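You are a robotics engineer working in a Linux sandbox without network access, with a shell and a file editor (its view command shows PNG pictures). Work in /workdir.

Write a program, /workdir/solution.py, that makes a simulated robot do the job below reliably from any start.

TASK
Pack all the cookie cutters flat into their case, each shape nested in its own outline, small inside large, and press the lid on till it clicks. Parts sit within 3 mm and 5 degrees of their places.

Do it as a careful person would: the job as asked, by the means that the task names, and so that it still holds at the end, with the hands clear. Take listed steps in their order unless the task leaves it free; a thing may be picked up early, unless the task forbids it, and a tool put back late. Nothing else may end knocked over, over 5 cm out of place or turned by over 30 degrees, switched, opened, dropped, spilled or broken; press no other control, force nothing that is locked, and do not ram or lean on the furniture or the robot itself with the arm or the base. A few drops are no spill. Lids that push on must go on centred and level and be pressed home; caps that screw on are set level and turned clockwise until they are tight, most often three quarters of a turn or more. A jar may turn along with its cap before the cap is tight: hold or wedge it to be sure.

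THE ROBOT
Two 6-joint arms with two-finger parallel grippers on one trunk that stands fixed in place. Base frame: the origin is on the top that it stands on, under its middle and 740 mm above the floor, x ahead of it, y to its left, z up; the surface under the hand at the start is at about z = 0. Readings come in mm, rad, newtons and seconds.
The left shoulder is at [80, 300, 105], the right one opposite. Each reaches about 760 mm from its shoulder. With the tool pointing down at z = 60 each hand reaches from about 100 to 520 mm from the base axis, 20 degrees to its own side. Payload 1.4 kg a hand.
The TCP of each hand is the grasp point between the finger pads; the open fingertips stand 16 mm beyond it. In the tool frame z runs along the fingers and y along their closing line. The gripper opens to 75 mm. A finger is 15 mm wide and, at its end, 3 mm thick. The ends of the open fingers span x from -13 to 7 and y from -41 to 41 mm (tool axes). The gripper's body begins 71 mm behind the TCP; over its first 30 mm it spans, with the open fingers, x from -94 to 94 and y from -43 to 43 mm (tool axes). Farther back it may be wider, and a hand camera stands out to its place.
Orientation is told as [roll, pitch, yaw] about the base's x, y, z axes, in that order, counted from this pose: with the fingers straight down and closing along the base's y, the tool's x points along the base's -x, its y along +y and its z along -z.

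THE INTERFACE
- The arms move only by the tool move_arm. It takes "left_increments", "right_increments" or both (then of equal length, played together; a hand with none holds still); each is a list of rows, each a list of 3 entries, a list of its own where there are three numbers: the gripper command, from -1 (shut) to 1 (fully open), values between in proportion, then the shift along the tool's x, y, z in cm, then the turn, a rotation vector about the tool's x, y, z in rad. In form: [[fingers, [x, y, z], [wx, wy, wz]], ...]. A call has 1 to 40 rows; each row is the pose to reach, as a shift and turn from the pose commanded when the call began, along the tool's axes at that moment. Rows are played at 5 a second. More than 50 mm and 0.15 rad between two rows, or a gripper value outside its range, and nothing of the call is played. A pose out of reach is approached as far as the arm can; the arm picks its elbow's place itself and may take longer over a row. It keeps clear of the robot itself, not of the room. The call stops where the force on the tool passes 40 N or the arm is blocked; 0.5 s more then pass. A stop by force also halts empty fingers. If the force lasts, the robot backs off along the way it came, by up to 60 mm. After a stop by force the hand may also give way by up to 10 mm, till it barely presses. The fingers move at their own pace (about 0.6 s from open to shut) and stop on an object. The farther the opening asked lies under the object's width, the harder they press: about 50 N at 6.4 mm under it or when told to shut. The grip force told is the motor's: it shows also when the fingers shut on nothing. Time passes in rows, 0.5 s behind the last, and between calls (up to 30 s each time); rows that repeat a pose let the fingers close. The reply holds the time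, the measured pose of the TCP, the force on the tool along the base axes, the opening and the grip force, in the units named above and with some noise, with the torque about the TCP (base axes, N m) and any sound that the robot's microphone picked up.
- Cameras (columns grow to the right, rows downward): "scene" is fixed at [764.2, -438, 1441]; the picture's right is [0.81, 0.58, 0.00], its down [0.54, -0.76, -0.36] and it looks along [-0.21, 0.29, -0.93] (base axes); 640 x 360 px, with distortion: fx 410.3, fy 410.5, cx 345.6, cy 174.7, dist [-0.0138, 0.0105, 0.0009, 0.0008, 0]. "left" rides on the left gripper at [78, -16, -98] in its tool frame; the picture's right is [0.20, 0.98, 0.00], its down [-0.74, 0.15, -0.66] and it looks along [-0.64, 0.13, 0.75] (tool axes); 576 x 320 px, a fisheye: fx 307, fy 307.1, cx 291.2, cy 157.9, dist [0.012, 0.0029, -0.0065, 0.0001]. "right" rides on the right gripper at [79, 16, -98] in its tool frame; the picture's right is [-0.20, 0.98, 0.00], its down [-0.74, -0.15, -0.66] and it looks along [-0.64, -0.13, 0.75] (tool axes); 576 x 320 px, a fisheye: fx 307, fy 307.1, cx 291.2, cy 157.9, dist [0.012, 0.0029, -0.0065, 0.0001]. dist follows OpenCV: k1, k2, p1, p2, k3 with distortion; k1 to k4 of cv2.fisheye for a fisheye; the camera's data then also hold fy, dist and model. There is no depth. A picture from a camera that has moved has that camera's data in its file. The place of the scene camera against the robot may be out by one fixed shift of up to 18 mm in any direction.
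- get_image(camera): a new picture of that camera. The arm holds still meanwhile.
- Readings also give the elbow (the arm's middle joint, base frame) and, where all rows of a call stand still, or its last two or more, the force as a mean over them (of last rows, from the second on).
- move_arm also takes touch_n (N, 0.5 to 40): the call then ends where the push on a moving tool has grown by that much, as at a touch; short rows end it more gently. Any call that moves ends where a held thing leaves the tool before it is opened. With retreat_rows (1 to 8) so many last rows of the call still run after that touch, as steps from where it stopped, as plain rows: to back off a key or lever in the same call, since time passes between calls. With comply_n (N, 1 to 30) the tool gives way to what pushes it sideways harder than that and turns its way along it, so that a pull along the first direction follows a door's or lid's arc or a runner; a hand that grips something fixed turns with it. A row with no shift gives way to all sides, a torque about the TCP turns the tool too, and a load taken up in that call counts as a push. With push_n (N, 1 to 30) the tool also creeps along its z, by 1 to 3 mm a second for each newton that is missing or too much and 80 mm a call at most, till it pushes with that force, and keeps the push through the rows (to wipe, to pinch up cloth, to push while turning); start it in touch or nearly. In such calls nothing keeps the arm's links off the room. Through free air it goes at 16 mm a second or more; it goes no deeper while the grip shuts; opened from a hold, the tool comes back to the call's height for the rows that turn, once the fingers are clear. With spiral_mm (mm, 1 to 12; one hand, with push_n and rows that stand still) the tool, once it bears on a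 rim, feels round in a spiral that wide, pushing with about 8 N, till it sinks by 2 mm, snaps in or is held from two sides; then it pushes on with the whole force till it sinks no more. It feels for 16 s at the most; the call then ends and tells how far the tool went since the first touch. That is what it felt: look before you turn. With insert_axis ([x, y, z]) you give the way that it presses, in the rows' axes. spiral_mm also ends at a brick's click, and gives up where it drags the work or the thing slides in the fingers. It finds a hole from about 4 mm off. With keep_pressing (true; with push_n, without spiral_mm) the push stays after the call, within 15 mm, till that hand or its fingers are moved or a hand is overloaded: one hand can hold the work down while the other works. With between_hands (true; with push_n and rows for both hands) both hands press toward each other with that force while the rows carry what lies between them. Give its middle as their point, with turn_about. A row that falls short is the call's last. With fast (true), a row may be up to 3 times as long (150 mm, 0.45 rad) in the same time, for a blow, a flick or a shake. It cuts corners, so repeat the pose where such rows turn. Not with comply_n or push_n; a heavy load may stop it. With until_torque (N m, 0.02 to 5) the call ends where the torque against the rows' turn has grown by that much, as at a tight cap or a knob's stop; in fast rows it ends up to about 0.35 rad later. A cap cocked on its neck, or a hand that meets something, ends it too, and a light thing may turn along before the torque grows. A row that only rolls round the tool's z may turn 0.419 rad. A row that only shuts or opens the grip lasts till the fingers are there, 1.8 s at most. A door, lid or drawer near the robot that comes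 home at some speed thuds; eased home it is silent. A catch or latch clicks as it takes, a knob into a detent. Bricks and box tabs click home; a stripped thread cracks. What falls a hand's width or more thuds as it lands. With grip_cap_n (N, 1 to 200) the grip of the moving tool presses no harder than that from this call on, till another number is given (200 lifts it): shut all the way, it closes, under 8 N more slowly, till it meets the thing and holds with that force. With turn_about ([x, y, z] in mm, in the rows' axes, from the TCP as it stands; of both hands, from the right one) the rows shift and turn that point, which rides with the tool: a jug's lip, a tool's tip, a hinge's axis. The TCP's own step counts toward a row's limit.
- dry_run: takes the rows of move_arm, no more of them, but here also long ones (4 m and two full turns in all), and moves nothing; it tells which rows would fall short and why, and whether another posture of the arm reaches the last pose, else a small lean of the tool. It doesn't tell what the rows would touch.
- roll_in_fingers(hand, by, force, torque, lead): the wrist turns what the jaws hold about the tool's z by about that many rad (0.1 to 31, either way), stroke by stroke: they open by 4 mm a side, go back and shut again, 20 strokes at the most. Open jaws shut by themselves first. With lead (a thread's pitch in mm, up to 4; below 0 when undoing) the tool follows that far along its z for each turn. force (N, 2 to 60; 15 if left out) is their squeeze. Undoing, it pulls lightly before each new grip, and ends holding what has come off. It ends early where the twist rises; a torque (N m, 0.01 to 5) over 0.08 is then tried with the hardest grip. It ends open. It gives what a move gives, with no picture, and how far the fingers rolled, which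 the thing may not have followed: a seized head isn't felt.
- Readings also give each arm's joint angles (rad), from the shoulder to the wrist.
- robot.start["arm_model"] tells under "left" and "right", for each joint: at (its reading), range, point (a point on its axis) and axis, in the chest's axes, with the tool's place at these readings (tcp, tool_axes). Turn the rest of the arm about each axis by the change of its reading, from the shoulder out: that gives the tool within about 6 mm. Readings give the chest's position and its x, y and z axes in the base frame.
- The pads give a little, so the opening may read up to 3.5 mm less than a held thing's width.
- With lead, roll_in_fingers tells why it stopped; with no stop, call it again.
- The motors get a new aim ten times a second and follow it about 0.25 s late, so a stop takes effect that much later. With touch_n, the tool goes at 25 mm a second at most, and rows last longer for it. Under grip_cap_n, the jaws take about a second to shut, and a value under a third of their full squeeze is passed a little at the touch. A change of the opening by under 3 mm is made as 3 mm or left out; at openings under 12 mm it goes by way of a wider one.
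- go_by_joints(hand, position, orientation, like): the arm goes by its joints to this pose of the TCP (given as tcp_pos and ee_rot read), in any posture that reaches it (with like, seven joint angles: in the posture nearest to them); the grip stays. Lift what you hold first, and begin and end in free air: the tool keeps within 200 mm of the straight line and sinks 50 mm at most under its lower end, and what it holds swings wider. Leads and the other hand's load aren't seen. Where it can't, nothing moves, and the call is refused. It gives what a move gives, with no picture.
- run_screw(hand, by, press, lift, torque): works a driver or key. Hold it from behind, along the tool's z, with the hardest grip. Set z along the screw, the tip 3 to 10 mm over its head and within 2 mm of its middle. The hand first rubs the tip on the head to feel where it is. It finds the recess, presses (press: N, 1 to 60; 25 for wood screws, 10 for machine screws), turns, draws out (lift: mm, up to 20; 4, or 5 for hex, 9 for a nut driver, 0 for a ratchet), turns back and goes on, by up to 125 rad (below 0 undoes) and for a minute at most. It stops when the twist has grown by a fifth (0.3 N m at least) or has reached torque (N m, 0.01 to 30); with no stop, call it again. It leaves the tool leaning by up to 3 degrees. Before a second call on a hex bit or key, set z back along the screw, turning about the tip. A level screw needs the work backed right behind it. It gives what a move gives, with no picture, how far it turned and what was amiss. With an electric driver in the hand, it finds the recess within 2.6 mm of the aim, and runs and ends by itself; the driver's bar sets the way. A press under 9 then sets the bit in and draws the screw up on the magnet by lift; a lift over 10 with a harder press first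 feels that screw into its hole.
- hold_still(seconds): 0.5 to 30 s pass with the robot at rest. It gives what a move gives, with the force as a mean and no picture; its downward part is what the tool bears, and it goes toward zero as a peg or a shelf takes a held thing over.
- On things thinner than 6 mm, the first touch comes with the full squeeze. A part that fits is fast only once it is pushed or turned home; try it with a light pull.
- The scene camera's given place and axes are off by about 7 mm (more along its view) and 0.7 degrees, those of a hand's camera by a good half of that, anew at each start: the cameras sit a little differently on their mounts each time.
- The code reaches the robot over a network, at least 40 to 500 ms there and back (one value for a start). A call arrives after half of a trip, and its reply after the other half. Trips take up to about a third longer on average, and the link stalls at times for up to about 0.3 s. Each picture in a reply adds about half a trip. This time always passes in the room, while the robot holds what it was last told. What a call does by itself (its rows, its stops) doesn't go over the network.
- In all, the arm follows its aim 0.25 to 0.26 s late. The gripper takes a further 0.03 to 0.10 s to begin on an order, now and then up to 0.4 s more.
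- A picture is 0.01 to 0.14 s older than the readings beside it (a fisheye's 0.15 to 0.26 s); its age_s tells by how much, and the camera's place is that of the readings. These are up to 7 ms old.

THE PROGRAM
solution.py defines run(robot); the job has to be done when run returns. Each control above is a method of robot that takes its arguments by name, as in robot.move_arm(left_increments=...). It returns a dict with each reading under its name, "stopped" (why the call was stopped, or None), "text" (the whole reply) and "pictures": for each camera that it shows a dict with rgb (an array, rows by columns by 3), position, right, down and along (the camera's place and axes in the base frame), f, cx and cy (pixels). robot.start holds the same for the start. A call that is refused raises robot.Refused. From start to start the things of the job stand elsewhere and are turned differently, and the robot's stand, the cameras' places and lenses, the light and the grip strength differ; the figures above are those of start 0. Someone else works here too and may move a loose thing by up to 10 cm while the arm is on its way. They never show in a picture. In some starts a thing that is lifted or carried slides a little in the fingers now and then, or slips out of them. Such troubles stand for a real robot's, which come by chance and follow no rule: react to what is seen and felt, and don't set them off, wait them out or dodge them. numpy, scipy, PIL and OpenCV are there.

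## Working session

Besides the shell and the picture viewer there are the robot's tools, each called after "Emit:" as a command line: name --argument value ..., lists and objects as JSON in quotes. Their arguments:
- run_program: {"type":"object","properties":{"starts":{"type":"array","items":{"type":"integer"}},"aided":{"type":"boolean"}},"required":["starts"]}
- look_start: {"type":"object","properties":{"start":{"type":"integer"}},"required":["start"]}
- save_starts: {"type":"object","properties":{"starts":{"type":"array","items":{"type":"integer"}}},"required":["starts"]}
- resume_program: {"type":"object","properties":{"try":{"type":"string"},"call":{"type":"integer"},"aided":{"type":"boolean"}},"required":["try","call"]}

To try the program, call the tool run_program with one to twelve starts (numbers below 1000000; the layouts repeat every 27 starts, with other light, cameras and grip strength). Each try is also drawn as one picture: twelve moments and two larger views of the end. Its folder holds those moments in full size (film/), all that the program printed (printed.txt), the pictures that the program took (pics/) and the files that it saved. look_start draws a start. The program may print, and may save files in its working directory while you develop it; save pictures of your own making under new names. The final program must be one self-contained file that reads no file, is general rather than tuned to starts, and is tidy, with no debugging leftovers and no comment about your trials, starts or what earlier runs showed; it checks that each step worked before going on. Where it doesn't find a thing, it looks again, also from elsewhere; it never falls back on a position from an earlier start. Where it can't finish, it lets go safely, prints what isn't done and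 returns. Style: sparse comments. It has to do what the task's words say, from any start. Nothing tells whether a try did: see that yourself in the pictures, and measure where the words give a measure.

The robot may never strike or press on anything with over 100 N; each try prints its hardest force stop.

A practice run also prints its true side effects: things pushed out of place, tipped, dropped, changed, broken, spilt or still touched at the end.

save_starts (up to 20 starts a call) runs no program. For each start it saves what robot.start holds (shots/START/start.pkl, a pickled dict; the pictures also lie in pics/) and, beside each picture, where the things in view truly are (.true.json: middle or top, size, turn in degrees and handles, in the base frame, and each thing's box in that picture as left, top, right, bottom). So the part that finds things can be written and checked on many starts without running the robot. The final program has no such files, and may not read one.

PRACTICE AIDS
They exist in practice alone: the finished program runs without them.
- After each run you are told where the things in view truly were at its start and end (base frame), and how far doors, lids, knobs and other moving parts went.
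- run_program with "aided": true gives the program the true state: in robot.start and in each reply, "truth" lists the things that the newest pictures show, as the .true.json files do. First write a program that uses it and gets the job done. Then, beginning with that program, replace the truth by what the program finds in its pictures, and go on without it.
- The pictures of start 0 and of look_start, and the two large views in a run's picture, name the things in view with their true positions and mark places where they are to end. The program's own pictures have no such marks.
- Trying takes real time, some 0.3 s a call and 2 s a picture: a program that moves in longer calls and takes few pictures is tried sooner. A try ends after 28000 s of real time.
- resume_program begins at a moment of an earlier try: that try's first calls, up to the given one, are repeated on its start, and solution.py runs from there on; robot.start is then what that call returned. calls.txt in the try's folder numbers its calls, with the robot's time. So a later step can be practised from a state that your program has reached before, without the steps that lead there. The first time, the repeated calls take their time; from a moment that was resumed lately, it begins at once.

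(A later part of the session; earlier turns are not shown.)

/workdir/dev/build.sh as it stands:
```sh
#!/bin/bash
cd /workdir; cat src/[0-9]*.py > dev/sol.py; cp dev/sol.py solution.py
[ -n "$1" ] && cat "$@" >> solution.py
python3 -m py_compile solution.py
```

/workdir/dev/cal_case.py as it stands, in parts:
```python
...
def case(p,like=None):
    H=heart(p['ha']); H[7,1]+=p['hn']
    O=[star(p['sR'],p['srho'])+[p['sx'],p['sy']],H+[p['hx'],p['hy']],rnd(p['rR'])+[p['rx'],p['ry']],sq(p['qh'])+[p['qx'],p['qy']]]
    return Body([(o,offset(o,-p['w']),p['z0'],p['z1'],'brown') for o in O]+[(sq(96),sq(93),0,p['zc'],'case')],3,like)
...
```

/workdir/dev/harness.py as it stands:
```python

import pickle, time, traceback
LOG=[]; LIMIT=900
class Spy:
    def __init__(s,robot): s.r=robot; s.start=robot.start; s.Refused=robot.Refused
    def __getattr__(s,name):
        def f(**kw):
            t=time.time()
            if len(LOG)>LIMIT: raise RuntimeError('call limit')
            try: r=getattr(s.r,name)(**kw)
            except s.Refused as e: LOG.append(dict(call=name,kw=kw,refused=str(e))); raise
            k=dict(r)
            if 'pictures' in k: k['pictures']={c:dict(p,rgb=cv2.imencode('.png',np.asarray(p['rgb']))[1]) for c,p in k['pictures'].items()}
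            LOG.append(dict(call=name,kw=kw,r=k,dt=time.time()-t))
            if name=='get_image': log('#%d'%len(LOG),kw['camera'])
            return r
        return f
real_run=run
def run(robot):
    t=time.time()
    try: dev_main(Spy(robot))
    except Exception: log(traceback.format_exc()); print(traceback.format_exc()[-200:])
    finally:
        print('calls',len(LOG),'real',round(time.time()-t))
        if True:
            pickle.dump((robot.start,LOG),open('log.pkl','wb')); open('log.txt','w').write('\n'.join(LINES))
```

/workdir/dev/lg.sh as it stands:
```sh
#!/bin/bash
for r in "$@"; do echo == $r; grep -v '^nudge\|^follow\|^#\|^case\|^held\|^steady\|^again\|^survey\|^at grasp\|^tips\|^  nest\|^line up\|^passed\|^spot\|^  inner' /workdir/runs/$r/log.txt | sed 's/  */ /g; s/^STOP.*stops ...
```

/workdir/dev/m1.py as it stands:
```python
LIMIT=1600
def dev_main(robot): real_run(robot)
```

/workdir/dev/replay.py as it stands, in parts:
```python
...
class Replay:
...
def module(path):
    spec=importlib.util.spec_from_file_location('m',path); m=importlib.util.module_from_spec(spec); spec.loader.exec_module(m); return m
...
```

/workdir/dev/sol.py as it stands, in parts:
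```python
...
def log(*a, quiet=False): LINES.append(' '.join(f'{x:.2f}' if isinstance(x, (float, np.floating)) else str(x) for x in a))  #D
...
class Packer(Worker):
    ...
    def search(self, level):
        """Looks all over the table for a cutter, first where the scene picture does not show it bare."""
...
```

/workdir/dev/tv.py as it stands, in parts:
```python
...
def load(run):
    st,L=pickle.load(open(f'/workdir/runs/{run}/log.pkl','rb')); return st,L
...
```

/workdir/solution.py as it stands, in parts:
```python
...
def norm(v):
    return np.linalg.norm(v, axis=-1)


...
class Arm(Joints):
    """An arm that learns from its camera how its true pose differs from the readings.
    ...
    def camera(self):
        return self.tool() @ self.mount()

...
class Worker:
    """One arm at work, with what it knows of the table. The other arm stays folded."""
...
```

View /tmp/all.png

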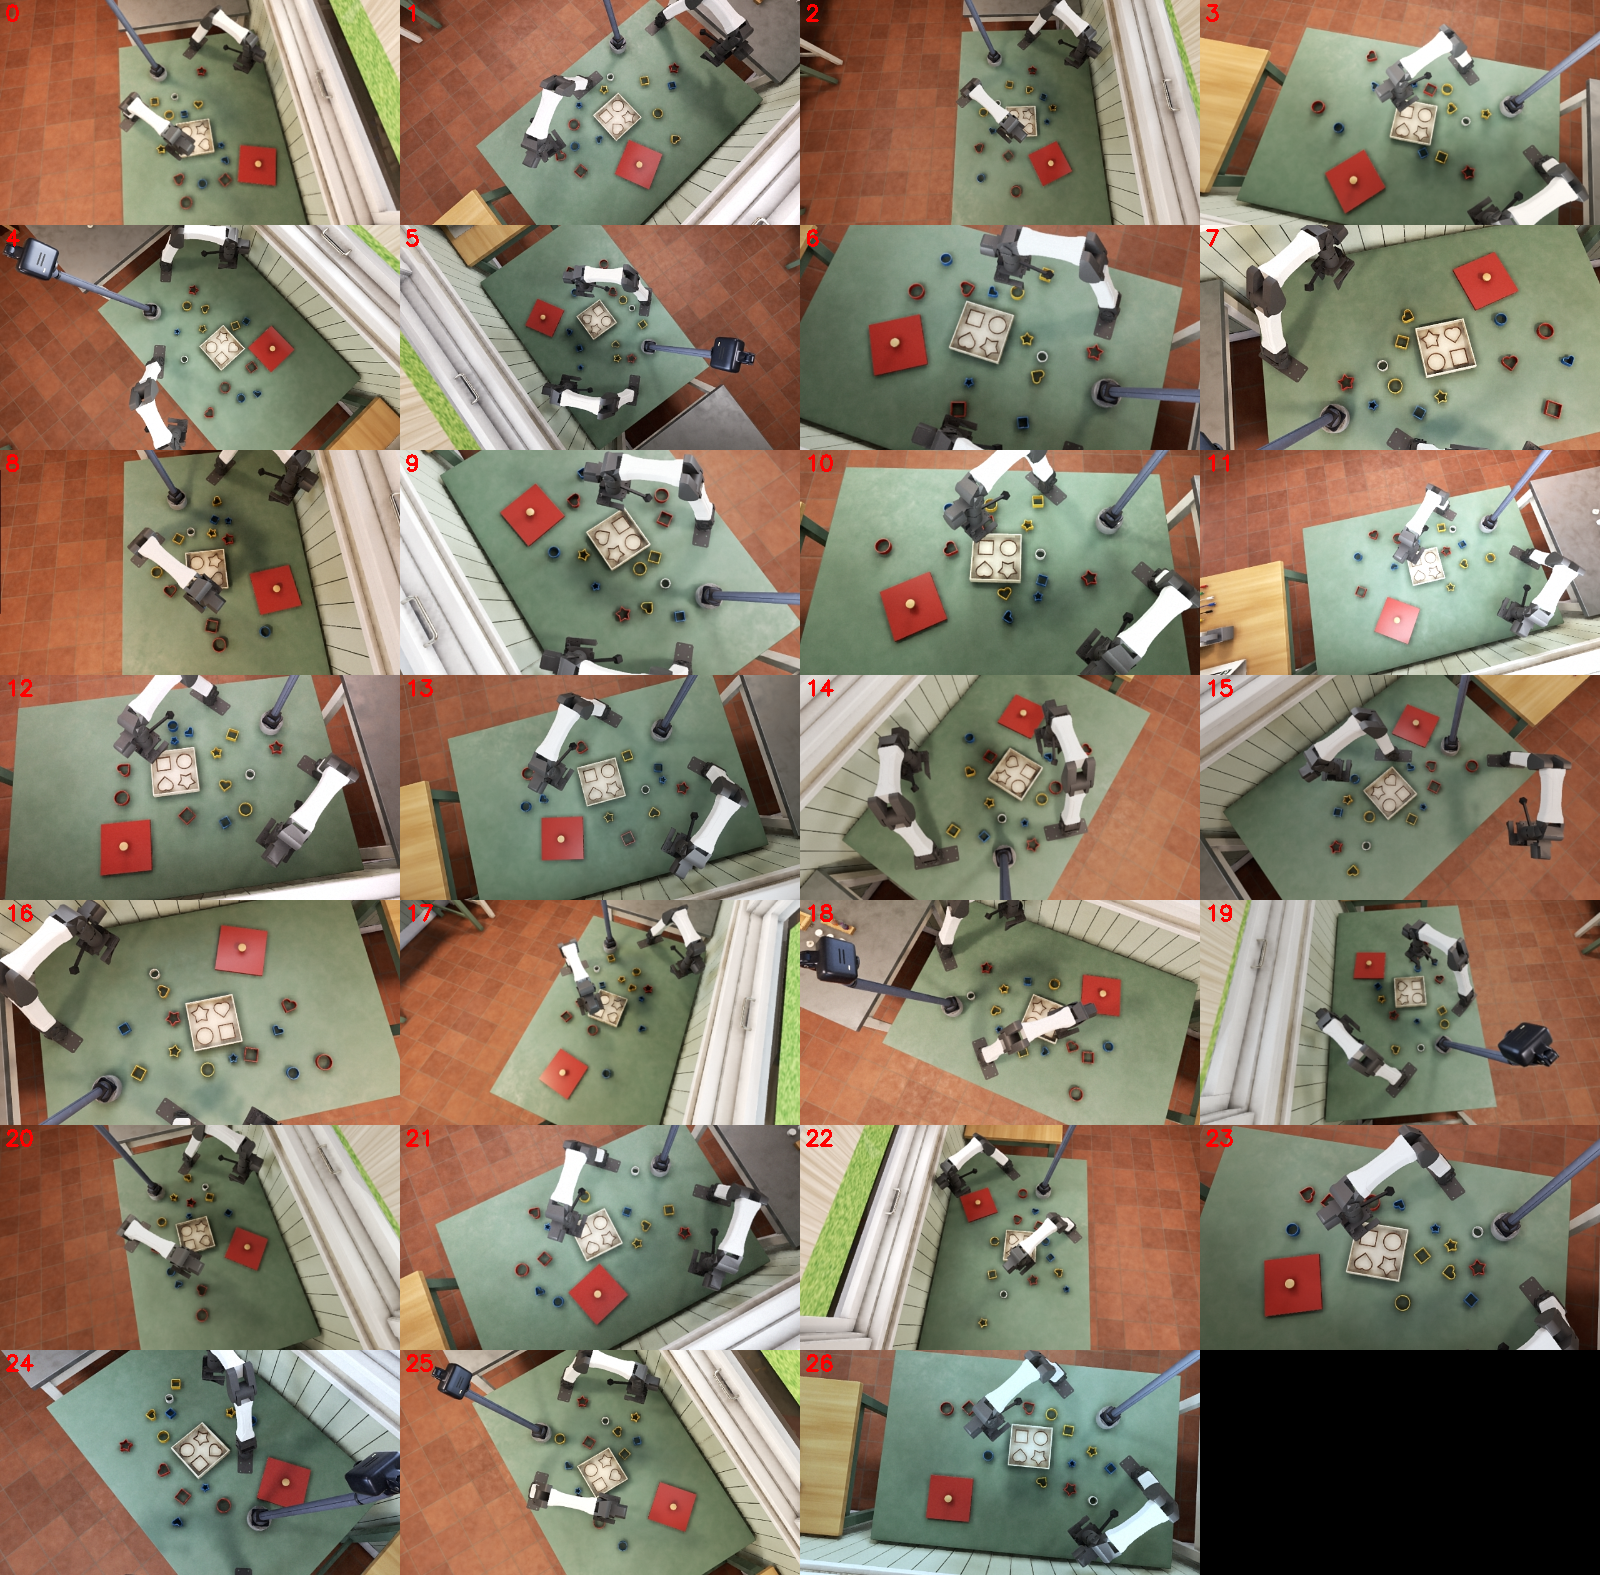

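```bash
cd /workdir; cat dev/replay.py dev/stops.py; dev/lg.sh 038_start60 | tail -60 | head -50
```

```text
"""python3 replay.py RUN [solution]: replays a run's replies through the present code"""
import sys,pickle,cv2,numpy as np,importlib.util
class Replay:
    replay=True
    class Refused(Exception): pass
    class End(BaseException): pass
    def __init__(s,run,until=None): s.start,s.L=pickle.load(open(f'/workdir/runs/{run}/log.pkl','rb')); s.k=0; s.until=until or len(s.L)
    def __getattr__(s,name):
        def f(**kw):
            if s.k>=s.until: raise s.End()
            e=s.L[s.k]; s.k+=1
            if e['call']!=name: print('DIVERGED at',s.k,e['call'],name); raise s.End()
            if 'refused' in e: raise s.Refused(e['refused'])
            return unpack(e['r'])
        return f
def unpack(r):
    r=dict(r)
    if 'pictures' in r: r['pictures']={c:dict(p,rgb=cv2.imdecode(p['rgb'],1)) for c,p in r['pictures'].items()}
    return r
def module(path):
    spec=importlib.util.spec_from_file_location('m',path); m=importlib.util.module_from_spec(spec); spec.loader.exec_module(m); return m
def until(run,n,path=None):
    """state of the program just after call n"""
    m=module(path or f'/workdir/runs/{run}/solution.py'); R=Replay(run,n); keep=[]
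    init=m.Worker.__init__
    def spy(self,robot): keep.append(self); init(self,robot)
    m.Worker.__init__=spy
    look=m.Arm.look; views=[]
    def l(self):
        v=look(self); v.cam=self.camera(); v.n=R.k; views.append(v); return v
    m.Arm.look=l
    try: m.dev_main(R)
    except R.End: pass
    except m.Trouble as e: print('trouble',e)
    return m,keep[0],views
import pickle,sys,numpy as np,re
for run in sys.argv[1:]:
    st,L=pickle.load(open(f'/workdir/runs/{run}/log.pkl','rb')); k=0
    for n,e in enumerate(L):
        r=e.get('r',{}); t=r.get('text','')
        if e['call']=='move_arm' and (r.get('stopped') or 'short' in t or 'out of reach' in t):
            h='left' if 'left_increments' in e['kw'] or e['kw'].get('hand')=='left' else 'right'
            p=[x['r'] for x in L[:n] if h+'_tcp_pos' in x.get('r',{})][-1]
            rows=e['kw'].get(h+'_increments',[]); k+=1
            if k>5: continue
            J=lambda r:(np.array(r[h+'_joint angles'])[[0,1,3,4,5,6]]*1000).astype(int)
            print(run,n+1,h,len(rows),J(p),p[h+'_tcp_pos'],'->',J(r),r[h+'_tcp_pos'])
            print('     ',' '.join(l for l in t.splitlines() if re.search('stopped|short|out of reach|heard',l))[:260])
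    print(run,'stops',k)
tip 0.90 [0.6 0.6] False [-1. 2.7 -2.2]
tip 1.07 [ 1.1 -0.2] True [-1.1 2.6 -2.3]
tip 1.04 [-0.2 0.2] True [-1. 2.7 -2.4]
lid 0.90 181 [-0.4 0.2 -3. -1.5 -7.9 1. ]
tip 0.84 [7.6 3.3] False [-3.8 -3.4 -0.7]
tip 1.07 [-0.1 0.1] True [-3.8 -3.4 -0.7]
STOP: 8, the hardest at 40 N stopped in row 21 (left hand): the arm was blocked (hand on something outside); the commanded pose is now the measured on
TROUBLE the arm was stopped
tip 0.81 [ -3.4 -11.4] False [-1. 2.7 -2.4]
tip 0.83 [1.4 1.2] False [-1. 2.7 -2.4]
tip 0.85 [ 0.6 -0.2] False [-1. 2.7 -2.3]
tip 0.57 [2.1 1.7] False [-1. 2.7 -2.3]
tip 0.83 [0.3 0.2] False [-1. 2.7 -2.3]
tip 0.87 [0.6 0.6] False [-1. 2.7 -2.3]
tip 1.07 [ 1.1 -0.2] True [-1.1 2.7 -2.4]
tip 1.04 [-0.4 -0.5] True [-1.1 2.7 -2.5]
lid 0.90 176 [-0.2 0.8 -2.8 -1.6 -7.6 -0. ]
tip 0.81 [-18.6 1.4] False [-3.8 -3.4 -0.7]
tip 1.06 [ 0.1 -0.2] True [-3.9 -3.4 -0.7]
STOP: 9, the hardest at 41 N stopped in row 21 (left hand): the force on the tool passed its limit at 41 N (the readings are from after the stop); the
TROUBLE the arm was stopped
tip 0.87 [0.4 0.4] False [-1.1 2.8 -2.5]
tip 0.86 [1.4 1.3] False [-1.1 2.8 -2.5]
tip 1.00 [0.4 0.2] True [-1. 2.7 -2.4]
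tip 0.61 [15.4 18.6] False [-1. 2.7 -2.4]
tip 0.84 [-0.1 0.4] False [-0.9 2.7 -2.5]
tip 0.82 [1.2 1.3] False [-0.9 2.7 -2.5]
tip 1.07 [ 0.6 -0.2] True [-1. 2.6 -2.5]
tip 1.04 [0.1 0.4] True [-0.9 2.6 -2.4]
lid 0.89 173 [ 0.1 -0. -2.9 -1.8 -7.7 0.2]
tip 0.83 [-18.6 1.4] False [-3.9 -3.4 -0.7]
tip 1.07 [-0.1 0.2] True [-3.8 -3.4 -0.7]
STOP: 10, the hardest at 41 N stopped in row 21 (left hand): the arm was blocked (hand on something outside); the commanded pose is now the measured o
TROUBLE the arm was stopped
tip 0.76 [-1.6 -6.4] False [-1. 2.7 -2.4]
tip 0.78 [0.6 0.3] False [-1. 2.7 -2.4]
tip 0.89 [ 0.3 -0.3] False [-1. 2.7 -2.3]
tip 0.57 [15.6 19.3] False [-1. 2.7 -2.3]
tip 0.87 [ 0.2 -0.4] False [-0.9 2.7 -2.3]
tip 0.84 [1.4 1.2] False [-0.9 2.7 -2.3]
tip 1.07 [ 0.8 -0.1] True [-1.1 2.6 -2.3]
tip 1.04 [-0.4 -0.3] True [-1.1 2.7 -2.5]
lid 0.97 185 [ -1.6 3.2 -1.2 -13.4 -0.7 -9.5]
tip 0.77 [-18.7 1.3] False [-3.8 -3.4 -0.7]
tip 1.07 [ 0.1 -0.2] True [-3.9 -3.4 -0.7]
STOP: 11, the hardest at 41 N stopped in row 21 (left hand): the arm was blocked (hand on something outside); the commanded pose is now the measured o
TROUBLE the arm was stopped
tip 0.76 [-1.6 -6.9] False [-1.1 2.7 -2.5]
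tip 0.73 [0.8 0.5] False [-1.1 2.7 -2.5]
tip 0.84 [0.6 0.2] False [-1.1 2.7 -2.4]
```

```bash
cd /workdir; grep -n 'pick lid\|^lid\|END' runs/038_start60/log.txt | head; n=$(grep -n 'STOP' runs/038_start60/log.txt | head -1 | cut -d: -f1); sed -n "$((n-40)),$((n+12))p" runs/038_start60/log.txt | cut -c1-220
```

```text
1565:lid 0.91 178 [-4.8  9.5 -6.9 12.1 -3.1  0.9]
1597:lid 0.90 181 [-0.4  0.1 -5.5  7.9 -4.8  2.4]
1629:lid 0.90 178 [-0.3  0.6 -4.7  4.5 -6.3  2.3]
1661:lid 0.88 175 [-0.5  0.9 -4.4  1.8 -6.3  1.6]
1693:lid 0.90 174 [-0.4  1.3 -3.6 -1.4 -6.8  1.5]
1725:lid 0.90 176 [ 0.  -0.2 -3.3 -1.8 -7.8  0.4]
1757:lid 0.90 185 [-0.3 -0.1 -3.2 -0.9 -8.6 -0.9]
1789:lid 0.90 181 [-0.4  0.2 -3.  -1.5 -7.9  1. ]
1821:lid 0.90 176 [-0.2  0.8 -2.8 -1.6 -7.6 -0. ]
1853:lid 0.89 173 [ 0.1 -0.  -2.9 -1.8 -7.7  0.2]
survey 0 0 [-10.7   2.5]
follow [ -2.2   6.4 -23.2  14.1  -0.7  -4.5] [ 1  1 -1 -1 -1  1]
#917 right
tip 1.06 [-0.6 -0.2] True [-0.9  2.6 -2.3]
tip 1.00 [0.2 0.4] True [-0.9  2.5 -2.2]
case 0.69 217 [ 0.1  1.7 -0.4  2.7 -6.5 -4. ]
CHECK large star cutter 0.74 0.75 [-0.5 -0.3] [-0.7 -0.4  0.1 16.1  9.7]
  inner [0.9 0.5 0.9 0.2 0.6 0.3]
follow [  1.2   1.9 -11.   -3.3   4.7  -1.1] [-1  1 -1 -1 -1  1]
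#921 right
tip 1.06 [-0.2 -0.2] True [-1.   2.6 -2.2]
tip 1.01 [0.2 0.4] True [-0.9  2.5 -2.1]
case 0.74 249 [-0.5 -0.  -0.5 -5.9  5.3 -2.1]
CHECK large heart cutter 0.68 0.68 [1.3 0.5] [  1.7   0.2  -1.1 -13.7  -8.6]
  inner [0.5 0.9 0.2 0.3 1.4 0.1]
follow [  2.    7.2 -12.3   6.6   1.8   5.5] [-1 -1  1 -1  1 -1]
#925 right
tip 1.05 [-0.2 -0.4] True [-1.1  2.6 -2.2]
tip 1.07 [0.2 0.7] True [-1.   2.5 -2.1]
case 0.67 216 [-0.  -0.5  1.1  0.3 -4.4 -0.3]
CHECK large round cutter 0.64 0.64 [ 0.  -0.5] [-0.2 -0.5 -1.4  1.6 40.9]
  inner [1.3 0.  0.1 0.  1.1 0.  0.5 0. ]
follow [-1.2  0.2 -5.9  5.2  2.3  1.3] [ 1  1 -1  1  1 -1]
#929 right
tip 1.07 [ 0.2 -0.4] True [-1.1  2.5 -2.1]
tip 1.05 [-0.4  0.4] True [-1.   2.6 -2.1]
case 0.73 230 [-0.3  0.6 -0.3  4.   1.1  1.7]
CHECK large square cutter 0.82 0.89 [-1.  -0.2] [ -0.7  -0.   -1.1 -24.9  -1.3]
  inner [1.3 0.1 0.3 0.7 1.  0.5]
follow [-0.3 -1.8 -3.6  2.5  7.2  2.8] [ 1  1  1 -1  1  1]
#934 right
tip 1.08 [ 0.1 -0.4] True [-1.1  2.5 -2.3]
tip 1.05 [-0.4  0.4] True [-1.   2.6 -2.3]
lid 0.91 178 [-4.8  9.5 -6.9 12.1 -3.1  0.9]
follow [ 2.7 -4.7 -1.1  3.2  2.6  2. ] [-1 -1  1  1 -1 -1]
follow [ -1.  -12.6  28.   -8.9   3.4  -2.3] [-1  1 -1 -1 -1  1]
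#941 left
tip 0.84 [21.7 -7.3] False [0. 0. 0.]
tip 1.03 [ 9.1 -6.6] True [-4.1 -3.5 -0.9]
case 0.37 123 [ 2.4  6.9 -4.4 37.2 18.5 -6.6]
STOP : [25.0, -300.2, 363.0] left joints allow a turn about the tool's z of: [1.222, -2.967] the left forearm leant on something, up to 17 N chest position: [-0.3, 0.3, 104.8] chest axes: [[1.0, 0.0004, 0.0], [-0.0004, 1
follow [-940.   245.9 -280.3 -374.3  371.9  720.6] [ 1 -1  1  1  1 -1]
TROUBLE the arm was stopped
#945 scene
survey 0 0 [-10.7   2.5]
follow [-0.6  3.3  5.8 -8.9  3.5  5.3] [-1 -1  1  1 -1 -1]
follow [-1.2  6.9 -6.6  2.7  3.6 -6.1] [ 1  1 -1  1  1 -1]
#952 right
tip 0.75 [0.3 0.4] False [-1.   2.6 -2.4]
tip 0.78 [4.6 5.3] False [-1.   2.6 -2.4]
case 0.69 213 [ 2.1 -0.   3.6  1.8 -3.8  6. ]
follow [-4.6 -8.7 12.3 -7.4 -1.8 -2.2] [ 1  1 -1 -1  0  1]
#956 right
```

```bash
cd /workdir; dev/build.sh dev/harness.py dev/m1.py; diff solution.py runs/038_start60/solution.py && echo same; cd dev; cat > rp.py <<'E'
import sys,pickle,numpy as np,cv2
from replay import *
def state(run,n,path=None):
    m=module(path or f'/workdir/runs/{run}/solution.py'); R=Replay(run,n); keep=[]
    init=m.Worker.__init__
    def spy(self,robot): keep.append(self); init(self,robot)
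    m.Worker.__init__=spy
    look=m.Arm.look; views=[]
    def l(self,**kw):
        v=look(self,**kw); v.cam=self.camera(); v.n=R.k; views.append(v); del views[:-6]; return v
    m.Arm.look=l
    try: m.real_run(R)
    except R.End: pass
    return m,keep[0],views
def dump(run,n,name,path=None):
    import dill
E
cat > t80.py <<'E'
from rp import *
import time
t=time.time()
m,job,views=state('038_start60',942)
print(time.time()-t)
T=job.table; print(T.lid[:2,3],T.case[:2,3],job.arm.chain.base,job.idle.chain.base)
for a in (job.arm,job.idle): print(a.side,np.linalg.norm(T.lid[:2,3]-a.chain.base[:2]),a.state[:6]*1000)
cv2.imwrite('/tmp/a.png',cv2.resize(views[-1].rgb[...,::-1].clip(0,255).astype(np.uint8),None,fx=2,fy=2))
o=np.uint8(np.clip(T.top.overhang,0,255))[::-1,::-1]; cv2.imwrite('/tmp/b.png',o)
job.robot=None
for a in (job.arm,job.idle): a.robot=None
sys.modules['m']=m
pickle.dump((job,views),open('/tmp/s60.pkl','wb'))
E
python3 t80.py; grep -i 'lid' ../runs/038_start60/*.txt | grep -i 'true\|truly' | head; ls ../runs/038_start60
```

```text
same
Trying again: the medium heart cutter does not go in.
60.19159126281738
[798.6  51.9] [497.2 -84.3] [ 59.8 300.2 104.8] [  59.8 -299.8  104.8]
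left 779.4084789175076 [0. 0. 0. 0. 0. 0.]
right 818.274880817293 [  0.4  -1.5  -5.6  22.1  25.1 -35.9]
calls.txt
film
film.png
log.pkl
log.txt
pics
printed.txt
solution.py
```

View /tmp/a.png

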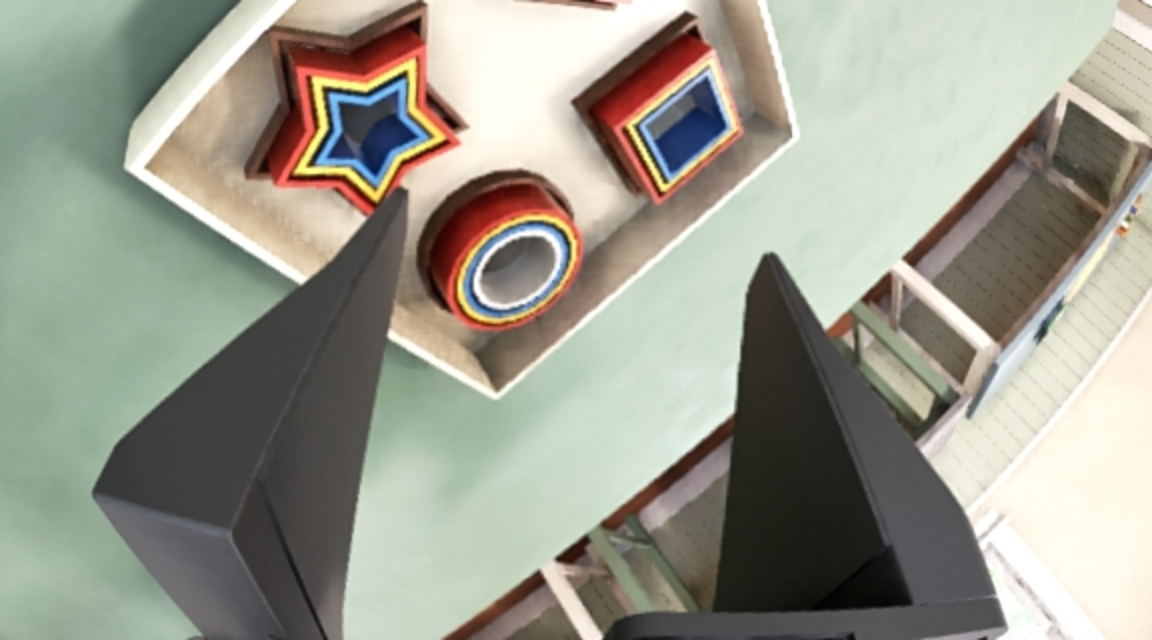

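```bash
cd /workdir; cat src/30_view.py
```

```text
# ---------------------------------------------------------------- pictures

BLUR, PALM_ROW = 1.15, 270


class View:
    """A picture with its camera. Poses of things are told in the camera's frame."""

    def __init__(self, picture):
        self.rgb = np.asarray(picture['rgb'], np.float32)
        self.size = np.array(self.rgb.shape[1::-1])
        self.focal = np.array([picture['f'], picture.get('fy', picture['f'])])
        self.centre = np.array([picture['cx'], picture['cy']])
        self.dist = np.r_[picture.get('dist', []), np.zeros(5)]
        self.fisheye = picture.get('model') == 'fisheye'
        u, _, vt = np.linalg.svd(np.array([picture[k] for k in ('right', 'down', 'along')]).T)
        self.told = pose(picture['position'])
        self.told[:3, :3] = u @ vt
        self.blocked = np.zeros(self.rgb.shape[:2], np.float32)
        self.mount, self.slot = np.eye(4), 0.

    def pixel(self, X):
        k = self.dist
        if self.fisheye:
            r = norm(X[..., :2]) + 1e-9
            a = np.arctan2(r, X[..., 2])
            s = np.minimum(a * a, 2.)
            a = a * (1 + s * (k[0] + s * (k[1] + s * (k[2] + s * k[3]))))
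            return X[..., :2] * (a / r)[..., None] * self.focal + self.centre
        x, y = X[..., 0] / X[..., 2], X[..., 1] / X[..., 2]
        s = x * x + y * y
        g = 1 + s * (k[0] + s * (k[1] + s * k[4]))
        return np.stack([x * g + 2 * k[2] * x * y + k[3] * (s + 2 * x * x),
                         y * g + 2 * k[3] * x * y + k[2] * (s + 2 * y * y)], -1) * self.focal + self.centre

    def ray(self, uv):
        m = (np.asarray(uv, float) - self.centre) / self.focal
        for _ in range(6):
            r = norm(m)[..., None] + 1e-9
            X = np.concatenate([m * np.sin(r) / r, np.cos(r)] if self.fisheye else [m, r * 0 + 1], -1)
            m = m + (uv - self.pixel(X)) / self.focal
        return unit(X)

    def on_plane(self, camera, uv, z):
        d = self.ray(uv) @ camera[:3, :3].T
        return camera[:3, 3] + d * (z - camera[2, 3]) / np.minimum(d[..., 2:], -1e-3)

    def inside(self, uv, margin=0):
        return ((uv > margin) & (uv < self.size - 1 - margin)).all(-1)

    def paint(self, solids, corner=(0, 0), size=None, zoom=1):
        """Mask of convex solids, each given by its corners."""
        mask = np.zeros(np.array(self.size if size is None else size)[::-1] * zoom, np.uint8)
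        for uv in ((self.pixel(np.asarray(solids)) - corner + .5) * zoom - .5) * 16:
            cv2.fillConvexPoly(mask, cv2.convexHull(uv.round().astype(np.int32)), 1, cv2.LINE_8, 4)
        return mask

    def samples(self, body, T, others=()):
        """The body's edge samples in open view: numbers, pixels and outward normals."""
        i, out = body.visible(inv(T)[:3, 3])
        X = apply(T, body.points[i])
        uv = self.pixel(X)
        n = unit(self.pixel(X + .1 * body.tangent[i] @ T[:3, :3].T) - uv)[:, ::-1] * [1, -1]
        out = out @ T[:3, :3].T
        n *= np.sign(dot(self.pixel(X + .1 * out) - uv, n))[:, None]
        ok = self.inside(uv, 4)
        between_fingers = (np.abs(apply(self.mount, X)[:, 1]) < self.slot) & (uv[:, 1] < PALM_ROW)
        ok[ok] = between_fingers[ok] | (self.blocked[tuple(uv[ok, ::-1].round().astype(int).T)] == 0)
        for other, place in others:
            back = inv(place)
            for side in (-1.3, 1.3):
                ok[ok] = ~other.hides(back[:3, 3], apply(back, (X + side * out)[ok]), .99)
        return i[ok], uv[ok], n[ok]

    def edges(self, body, T, reach, others=(), glossy=False):
        """Seeks each sample's edge along its normal, up to reach pixels away."""
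        i, uv, n = self.samples(body, T, others)
        if len(i) < 8:
            return i[:0], uv[:0], n[:0], len(i)
        band = body.width[i] > 0
        side = apply(T, body.points[i] + body.face[i] * body.width[i, None] / 2)
        half = np.where(band, np.maximum(np.abs(dot(self.pixel(side) - uv, n)), .9), 0)
        shifts = np.arange(-reach - .5, reach + .51, .5)
        steps = np.arange(-reach - 7, reach + 7.01, .5)
        line = uv[:, None] + steps[:, None] * n[:, None]
        across = (n[:, ::-1] * [1, -1])[:, None]
        profile = sum(cv2.remap(self.rgb, (line + k * across).astype(np.float32), None, cv2.INTER_CUBIC,
                                borderMode=cv2.BORDER_REPLICATE) for k in (-1, 0, 1)) / 3
        slope = np.gradient(profile, .5, axis=1)
        x = (steps - shifts[:, None]).astype(np.float32)
        outer, inner = (np.exp(-.5 * ((x - h[:, None, None].astype(np.float32)) / BLUR) ** 2) @ slope / 2
                        for h in (half, -half))
        overlap = np.exp(-(np.maximum(half, .9) / BLUR) ** 2)[:, None]
        power = dot(outer, outer)
        both = (power + dot(inner, inner) - 2 * overlap * dot(outer, inner)) / (1 - overlap ** 2)
        power = np.where(band[:, None], both, power)
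        gate = ramp(-dot(outer, body.hue[i][:, None]) / np.sqrt(power + 1), 0, .33)
        if band.any():
            middle = profile[band, 13:-13]
            bright = likeness(middle, body.colour) * middle.max(-1)
            gate[band] = (bright / np.maximum(bright.max(1, keepdims=True), 50)) ** 3
            if glossy:
                pale, k = profile[band].min(-1), np.arange(13, len(steps) - 13)
                aside = np.minimum(2 * half[band] + 4, 13).astype(int)[:, None]
                glare = pale[:, k] - np.maximum(*(np.take_along_axis(pale, k + way * aside, 1) for way in (-1, 1)))
                gate[band] = np.maximum(gate[band], .8 * ramp(glare, 15, 45) * ramp(pale[:, k], 90, 140))
        peak = (power[:, 1:-1] >= power[:, :-2]) & (power[:, 1:-1] > power[:, 2:])
        score = peak * (np.sqrt(power) * gate * np.exp(-.5 * (shifts / reach) ** 2))[:, 1:-1]
        j, k = score.argmax(1) + 1, np.arange(len(i))
        a, b, c = power[k, j - 1], power[k, j], power[k, j + 1]
        shift = shifts[j] + np.clip(.25 * (a - c) / (a - 2 * b + c - 1e-6), -.5, .5)
        ok = score.max(1) > 6
        return i[ok], (uv + shift[:, None] * n)[ok], n[ok], len(i)

    def fit(self, body, T, spread, reaches=(6, 4, 3, 2, 2), others=()):
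        """Fits the body's pose to its edges, starting from T, which is good to spread in its own axes."""
        fit = self.fit_edges(body, T, spread, reaches, others, False)
        if fit.share < .85 and body.width.any():
            glossy = self.fit_edges(body, T, spread, reaches, others, True)
            return glossy if glossy.share > fit.share + .04 else fit
        return fit

    def fit_edges(self, body, T, spread, reaches, others, glossy):
        start, prior = T, np.diag(1 / np.array(spread, float) ** 2)
        for reach in reaches:
            i, uv, n, count = self.edges(body, T, reach, others, glossy)
            if len(i) < 8:
                return Fit(start, 0., 0, prior)
            P = body.points[i]
            for _ in range(3):
                miss = dot(self.pixel(apply(T, P)) - uv, n)
                G = (dot(self.pixel(apply(T, P + .01 * np.eye(3)[:, None])) - uv, n) - miss).T / .01
                J = np.c_[G, np.cross(P, G)]
                weight = 1 / ((reach / 5) ** 2 + miss ** 2) / 2
                H = (J.T * weight) @ J + prior
                d = -np.linalg.solve(H, J.T @ (weight * miss) + prior @ twist(inv(start) @ T))
                T = T @ pose(d[:3], d[3:])
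        good = int((np.abs(miss) < .7).sum())
        return Fit(T, good / count, good, H)

    def slide(self, body, T, reach, others=()):
        """T swung about the camera to where the body's outline meets most edges."""
        i, uv, n = self.samples(body, T, others)
        keep = (body.width[i] == 0) | (dot(inv(T)[:3, 3] - body.points[i], body.face[i]) < 0)
        i, uv, n = i[keep], uv[keep], n[keep]
        span = np.arange(-reach, reach + 1, 2.)
        grid = np.stack(np.meshgrid(span, span), -1).reshape(-1, 2)
        score = np.zeros(len(grid))
        for hue in np.unique(body.hue[i], axis=0):
            k = (body.hue[i] == hue).all(1)
            plane = cv2.GaussianBlur(self.rgb @ -hue.astype(np.float32), (0, 0), 2)
            slope = np.dstack(np.gradient(plane)[::-1]) * (1 - self.blocked[..., None])
            seen = cv2.remap(slope, (uv[k][:, None] + grid).astype(np.float32), None, cv2.INTER_LINEAR)
            score += np.clip(dot(seen, n[k][:, None]), -8, 8).sum(0)
        middle = uv.mean(0) if len(uv) else self.centre
        return pose(turn=np.cross(self.ray(middle), self.ray(middle + grid[score.argmax()]))) @ T

    def guess_cutters(self, camera, level, shapes, near, radius, foot, covers):
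        """Shapes and poses whose silhouettes match the level's colour around a point, the best first."""
        scale, half = 1.5, 48
        span = np.arange(-radius // scale - half, radius // scale + half + 1) * scale
        grid = near + np.stack(np.meshgrid(span, span), -1)
        X = apply(inv(camera), np.dstack([grid, grid[..., 0] * 0 + foot + HEIGHT]))
        uv = self.pixel(X).astype(np.float32)
        shown = self.inside(uv) & (cv2.remap(self.blocked, uv, None, cv2.INTER_NEAREST) == 0) & ~covers(grid)
        ink = (likeness(cv2.remap(self.rgb, uv, None, cv2.INTER_LINEAR), COLOURS[level]) * shown).astype(np.float32)
        balance = np.float32(1.5 * ink - .5 * shown)
        aside = norm(grid - near)[half:-half, half:-half] / radius
        shrink, middle = HEIGHT / (camera[2, 3] - foot), near
        for _ in range(2):
            guesses = []
            for shape in shapes:
                for yaw in np.arange(0, 2 * PI / SYMMETRY[shape] - .01, PI / 12):
                    top = grown(outline_of(shape, level), -1) @ flat(0, 0, yaw)[:2, :2].T
                    rings = [top + s * shrink * (camera[:2, 3] - middle - top) for s in np.linspace(0, 1, 14)]
                    rings = [np.int32((ring / scale + half) * 16) for ring in rings]
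                    mask = cv2.polylines(np.zeros((2 * half + 1,) * 2, np.uint8), rings, True, 1, 2, shift=4)
                    halo = np.float32(cv2.dilate(mask, np.ones((11, 11), np.uint8)) - mask)
                    score = (cv2.matchTemplate(balance, np.float32(mask), cv2.TM_CCORR)
                             - cv2.matchTemplate(ink, halo, cv2.TM_CCORR)) / mask.sum() - .15 * aside
                    at = grid[half:-half, half:-half].reshape(-1, 2)[score.argmax()]
                    guesses.append((score.max(), shape, flat(*at, yaw, foot)))
            guesses.sort(key=lambda guess: -guess[0])
            middle = guesses[0][2][:2, 3]
        return [guess[1:] for guess in guesses if guess[0] > max(.1, guesses[0][0] - .25)]


class Fit:
    def __init__(self, place, share, count, information):
        self.place, self.share, self.count, self.information = place, share, count, information

    def good(self, share=.55, count=30):
        return self.share >= share and self.count >= count


def best_fit(fits, count=30):
    return max(fits, key=lambda fit: fit.share * (fit.count > count))
```

```bash
cd /workdir; cat > dev/shorts.py <<'E'
import pickle,sys,numpy as np,re
np.set_printoptions(precision=2,suppress=True,linewidth=200)
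for run in sys.argv[1:]:
    st,L=pickle.load(open(f'/workdir/runs/{run}/log.pkl','rb')); k=0; seen=[]
    for n,e in enumerate(L):
        r=e.get('r',{}); t=r.get('text','')
        if e['call']=='move_arm' and ('short' in t or 'out of reach' in t):
            h='left' if 'left_increments' in e['kw'] else 'right'
            p=[x['r'] for x in L[:n] if h+'_tcp_pos' in x.get('r',{})][-1]
            rows=e['kw'].get(h+'_increments',[]); k+=1
            J=lambda r:(np.array(r[h+'_joint angles'])[[0,1,3,4,5,6]]*1000).astype(int)
            if any(np.abs(J(r)-s).max()<60 for s in seen): continue
            seen.append(J(r))
            print(run,n+1,h,len(rows),J(p),'->',J(r),r[h+'_tcp_pos'])
            print('     ',' '.join(l for l in t.splitlines() if re.search('stopped|short|out of reach|heard',l))[:330])
    print(run,'shorts',k,'dry objections',sum(e['call']=='dry_run' and 'short' in e['r']['text'] for e in L if 'r' in e),'of',sum(e['call']=='dry_run' for e in L))
E
python3 dev/shorts.py 038_start69 038_start59 038_start62 038_start65
```

```text
038_start69 586 right 3 [1407  627 1353 1059 1520 1368] -> [1407  627 1353 1059 1506 1321] [79.1, 139.7, 39.7]
      right hand out of reach, approached as far as the arm can: row 1 (row 1: the arm would meet the robot's body; short by 6.0 mm and 0.035 rad)
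038_start69 shorts 11 dry objections 13 of 74
038_start59 30 right 22 [1103 -469 2358 1293 1534 -658] -> [ 265 -361 2283 1265 1552  -73] [178.4, -267.8, 86.1]
      right hand out of reach, approached as far as the arm can: row 20 (row 20: the arm would meet the robot's body; short by 4.0 mm and 0.0 rad)
038_start59 489 right 14 [1494  583 1276  894 1564 -490] -> [ 1541   531  1429   719  1595 -1471] [123.1, 204.0, 78.8]
      right hand out of reach, approached as far as the arm can: row 12 (row 12: the arm would meet the other arm; short by 13.0 mm and 0.017 rad)
038_start59 504 right 24 [1484  579 1297  789 1557 -728] -> [1457  609 1239  878 1546 -171] [117.7, 176.7, 74.7]
      right hand out of reach, approached as far as the arm can: row 7 (row 7: the arm would meet the robot's body; short by 6.0 mm and 0.157 rad)
038_start59 636 right 9 [  892   -10  1719  1213  1524 -1569] -> [1257 -483 2346 1312 1539 -696] [115.1, -205.2, 86.0]
      right hand out of reach, approached as far as the arm can: row 7 (row 7: the arm would meet the robot's body; short by 6.0 mm and 0.017 rad)
038_start59 785 right 21 [1506  -89 1939  927 1492   61] -> [1513  -77 1939  883 1491  -19] [64.7, 3.9, 117.0]
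      right hand out of reach, approached as far as the arm can: row 1 (row 1: the arm would meet the robot's body; short by 4.0 mm and 0.035 rad)
038_start59 803 right 20 [2009 -321 1953 1306 1518  836] -> [2265  361 1562 1237 1545    3] [-145.2, -60.9, 84.0]
      right hand out of reach, approached as far as the arm can: row 18 (row 18: the arm would meet the robot's body; short by 17.0 mm and 0.0 rad)
038_start59 1429 right 17 [1089 -101 2190 1391 1560  -24] -> [1705  628  916 1147 1510 -773] [14.0, 193.3, 153.4]
      right hand out of reach, approached as far as the arm can: row 15 (row 15: the arm would meet the other arm; short by 18.0 mm and 0.052 rad)
038_start59 shorts 7 dry objections 43 of 314
038_start62 512 right 19 [ 152  152 1871 1002 1801  885] -> [1349  679 1124 1107 1581 1442] [126.1, 185.2, 76.9]
      right hand out of reach, approached as far as the arm can: row 17 (row 17: the arm would meet the other arm; short by 7.0 mm and 0.0 rad) stopped in row 17 (left hand): the arm was blocked (arm near the other arm); the commanded pose is now the measured one
038_start62 shorts 1 dry objections 4 of 75
038_start65 30 right 6 [1107 -260 2311 1122 1613 -417] -> [1108 -232 2372 1035 1616 -387] [148.1, -176.9, 42.5]
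      right hand out of reach, approached as far as the arm can: row 4 (row 4: the arm would meet the robot's body; short by 13.0 mm and 0.0 rad)
038_start65 shorts 1 dry objections 5 of 64
```

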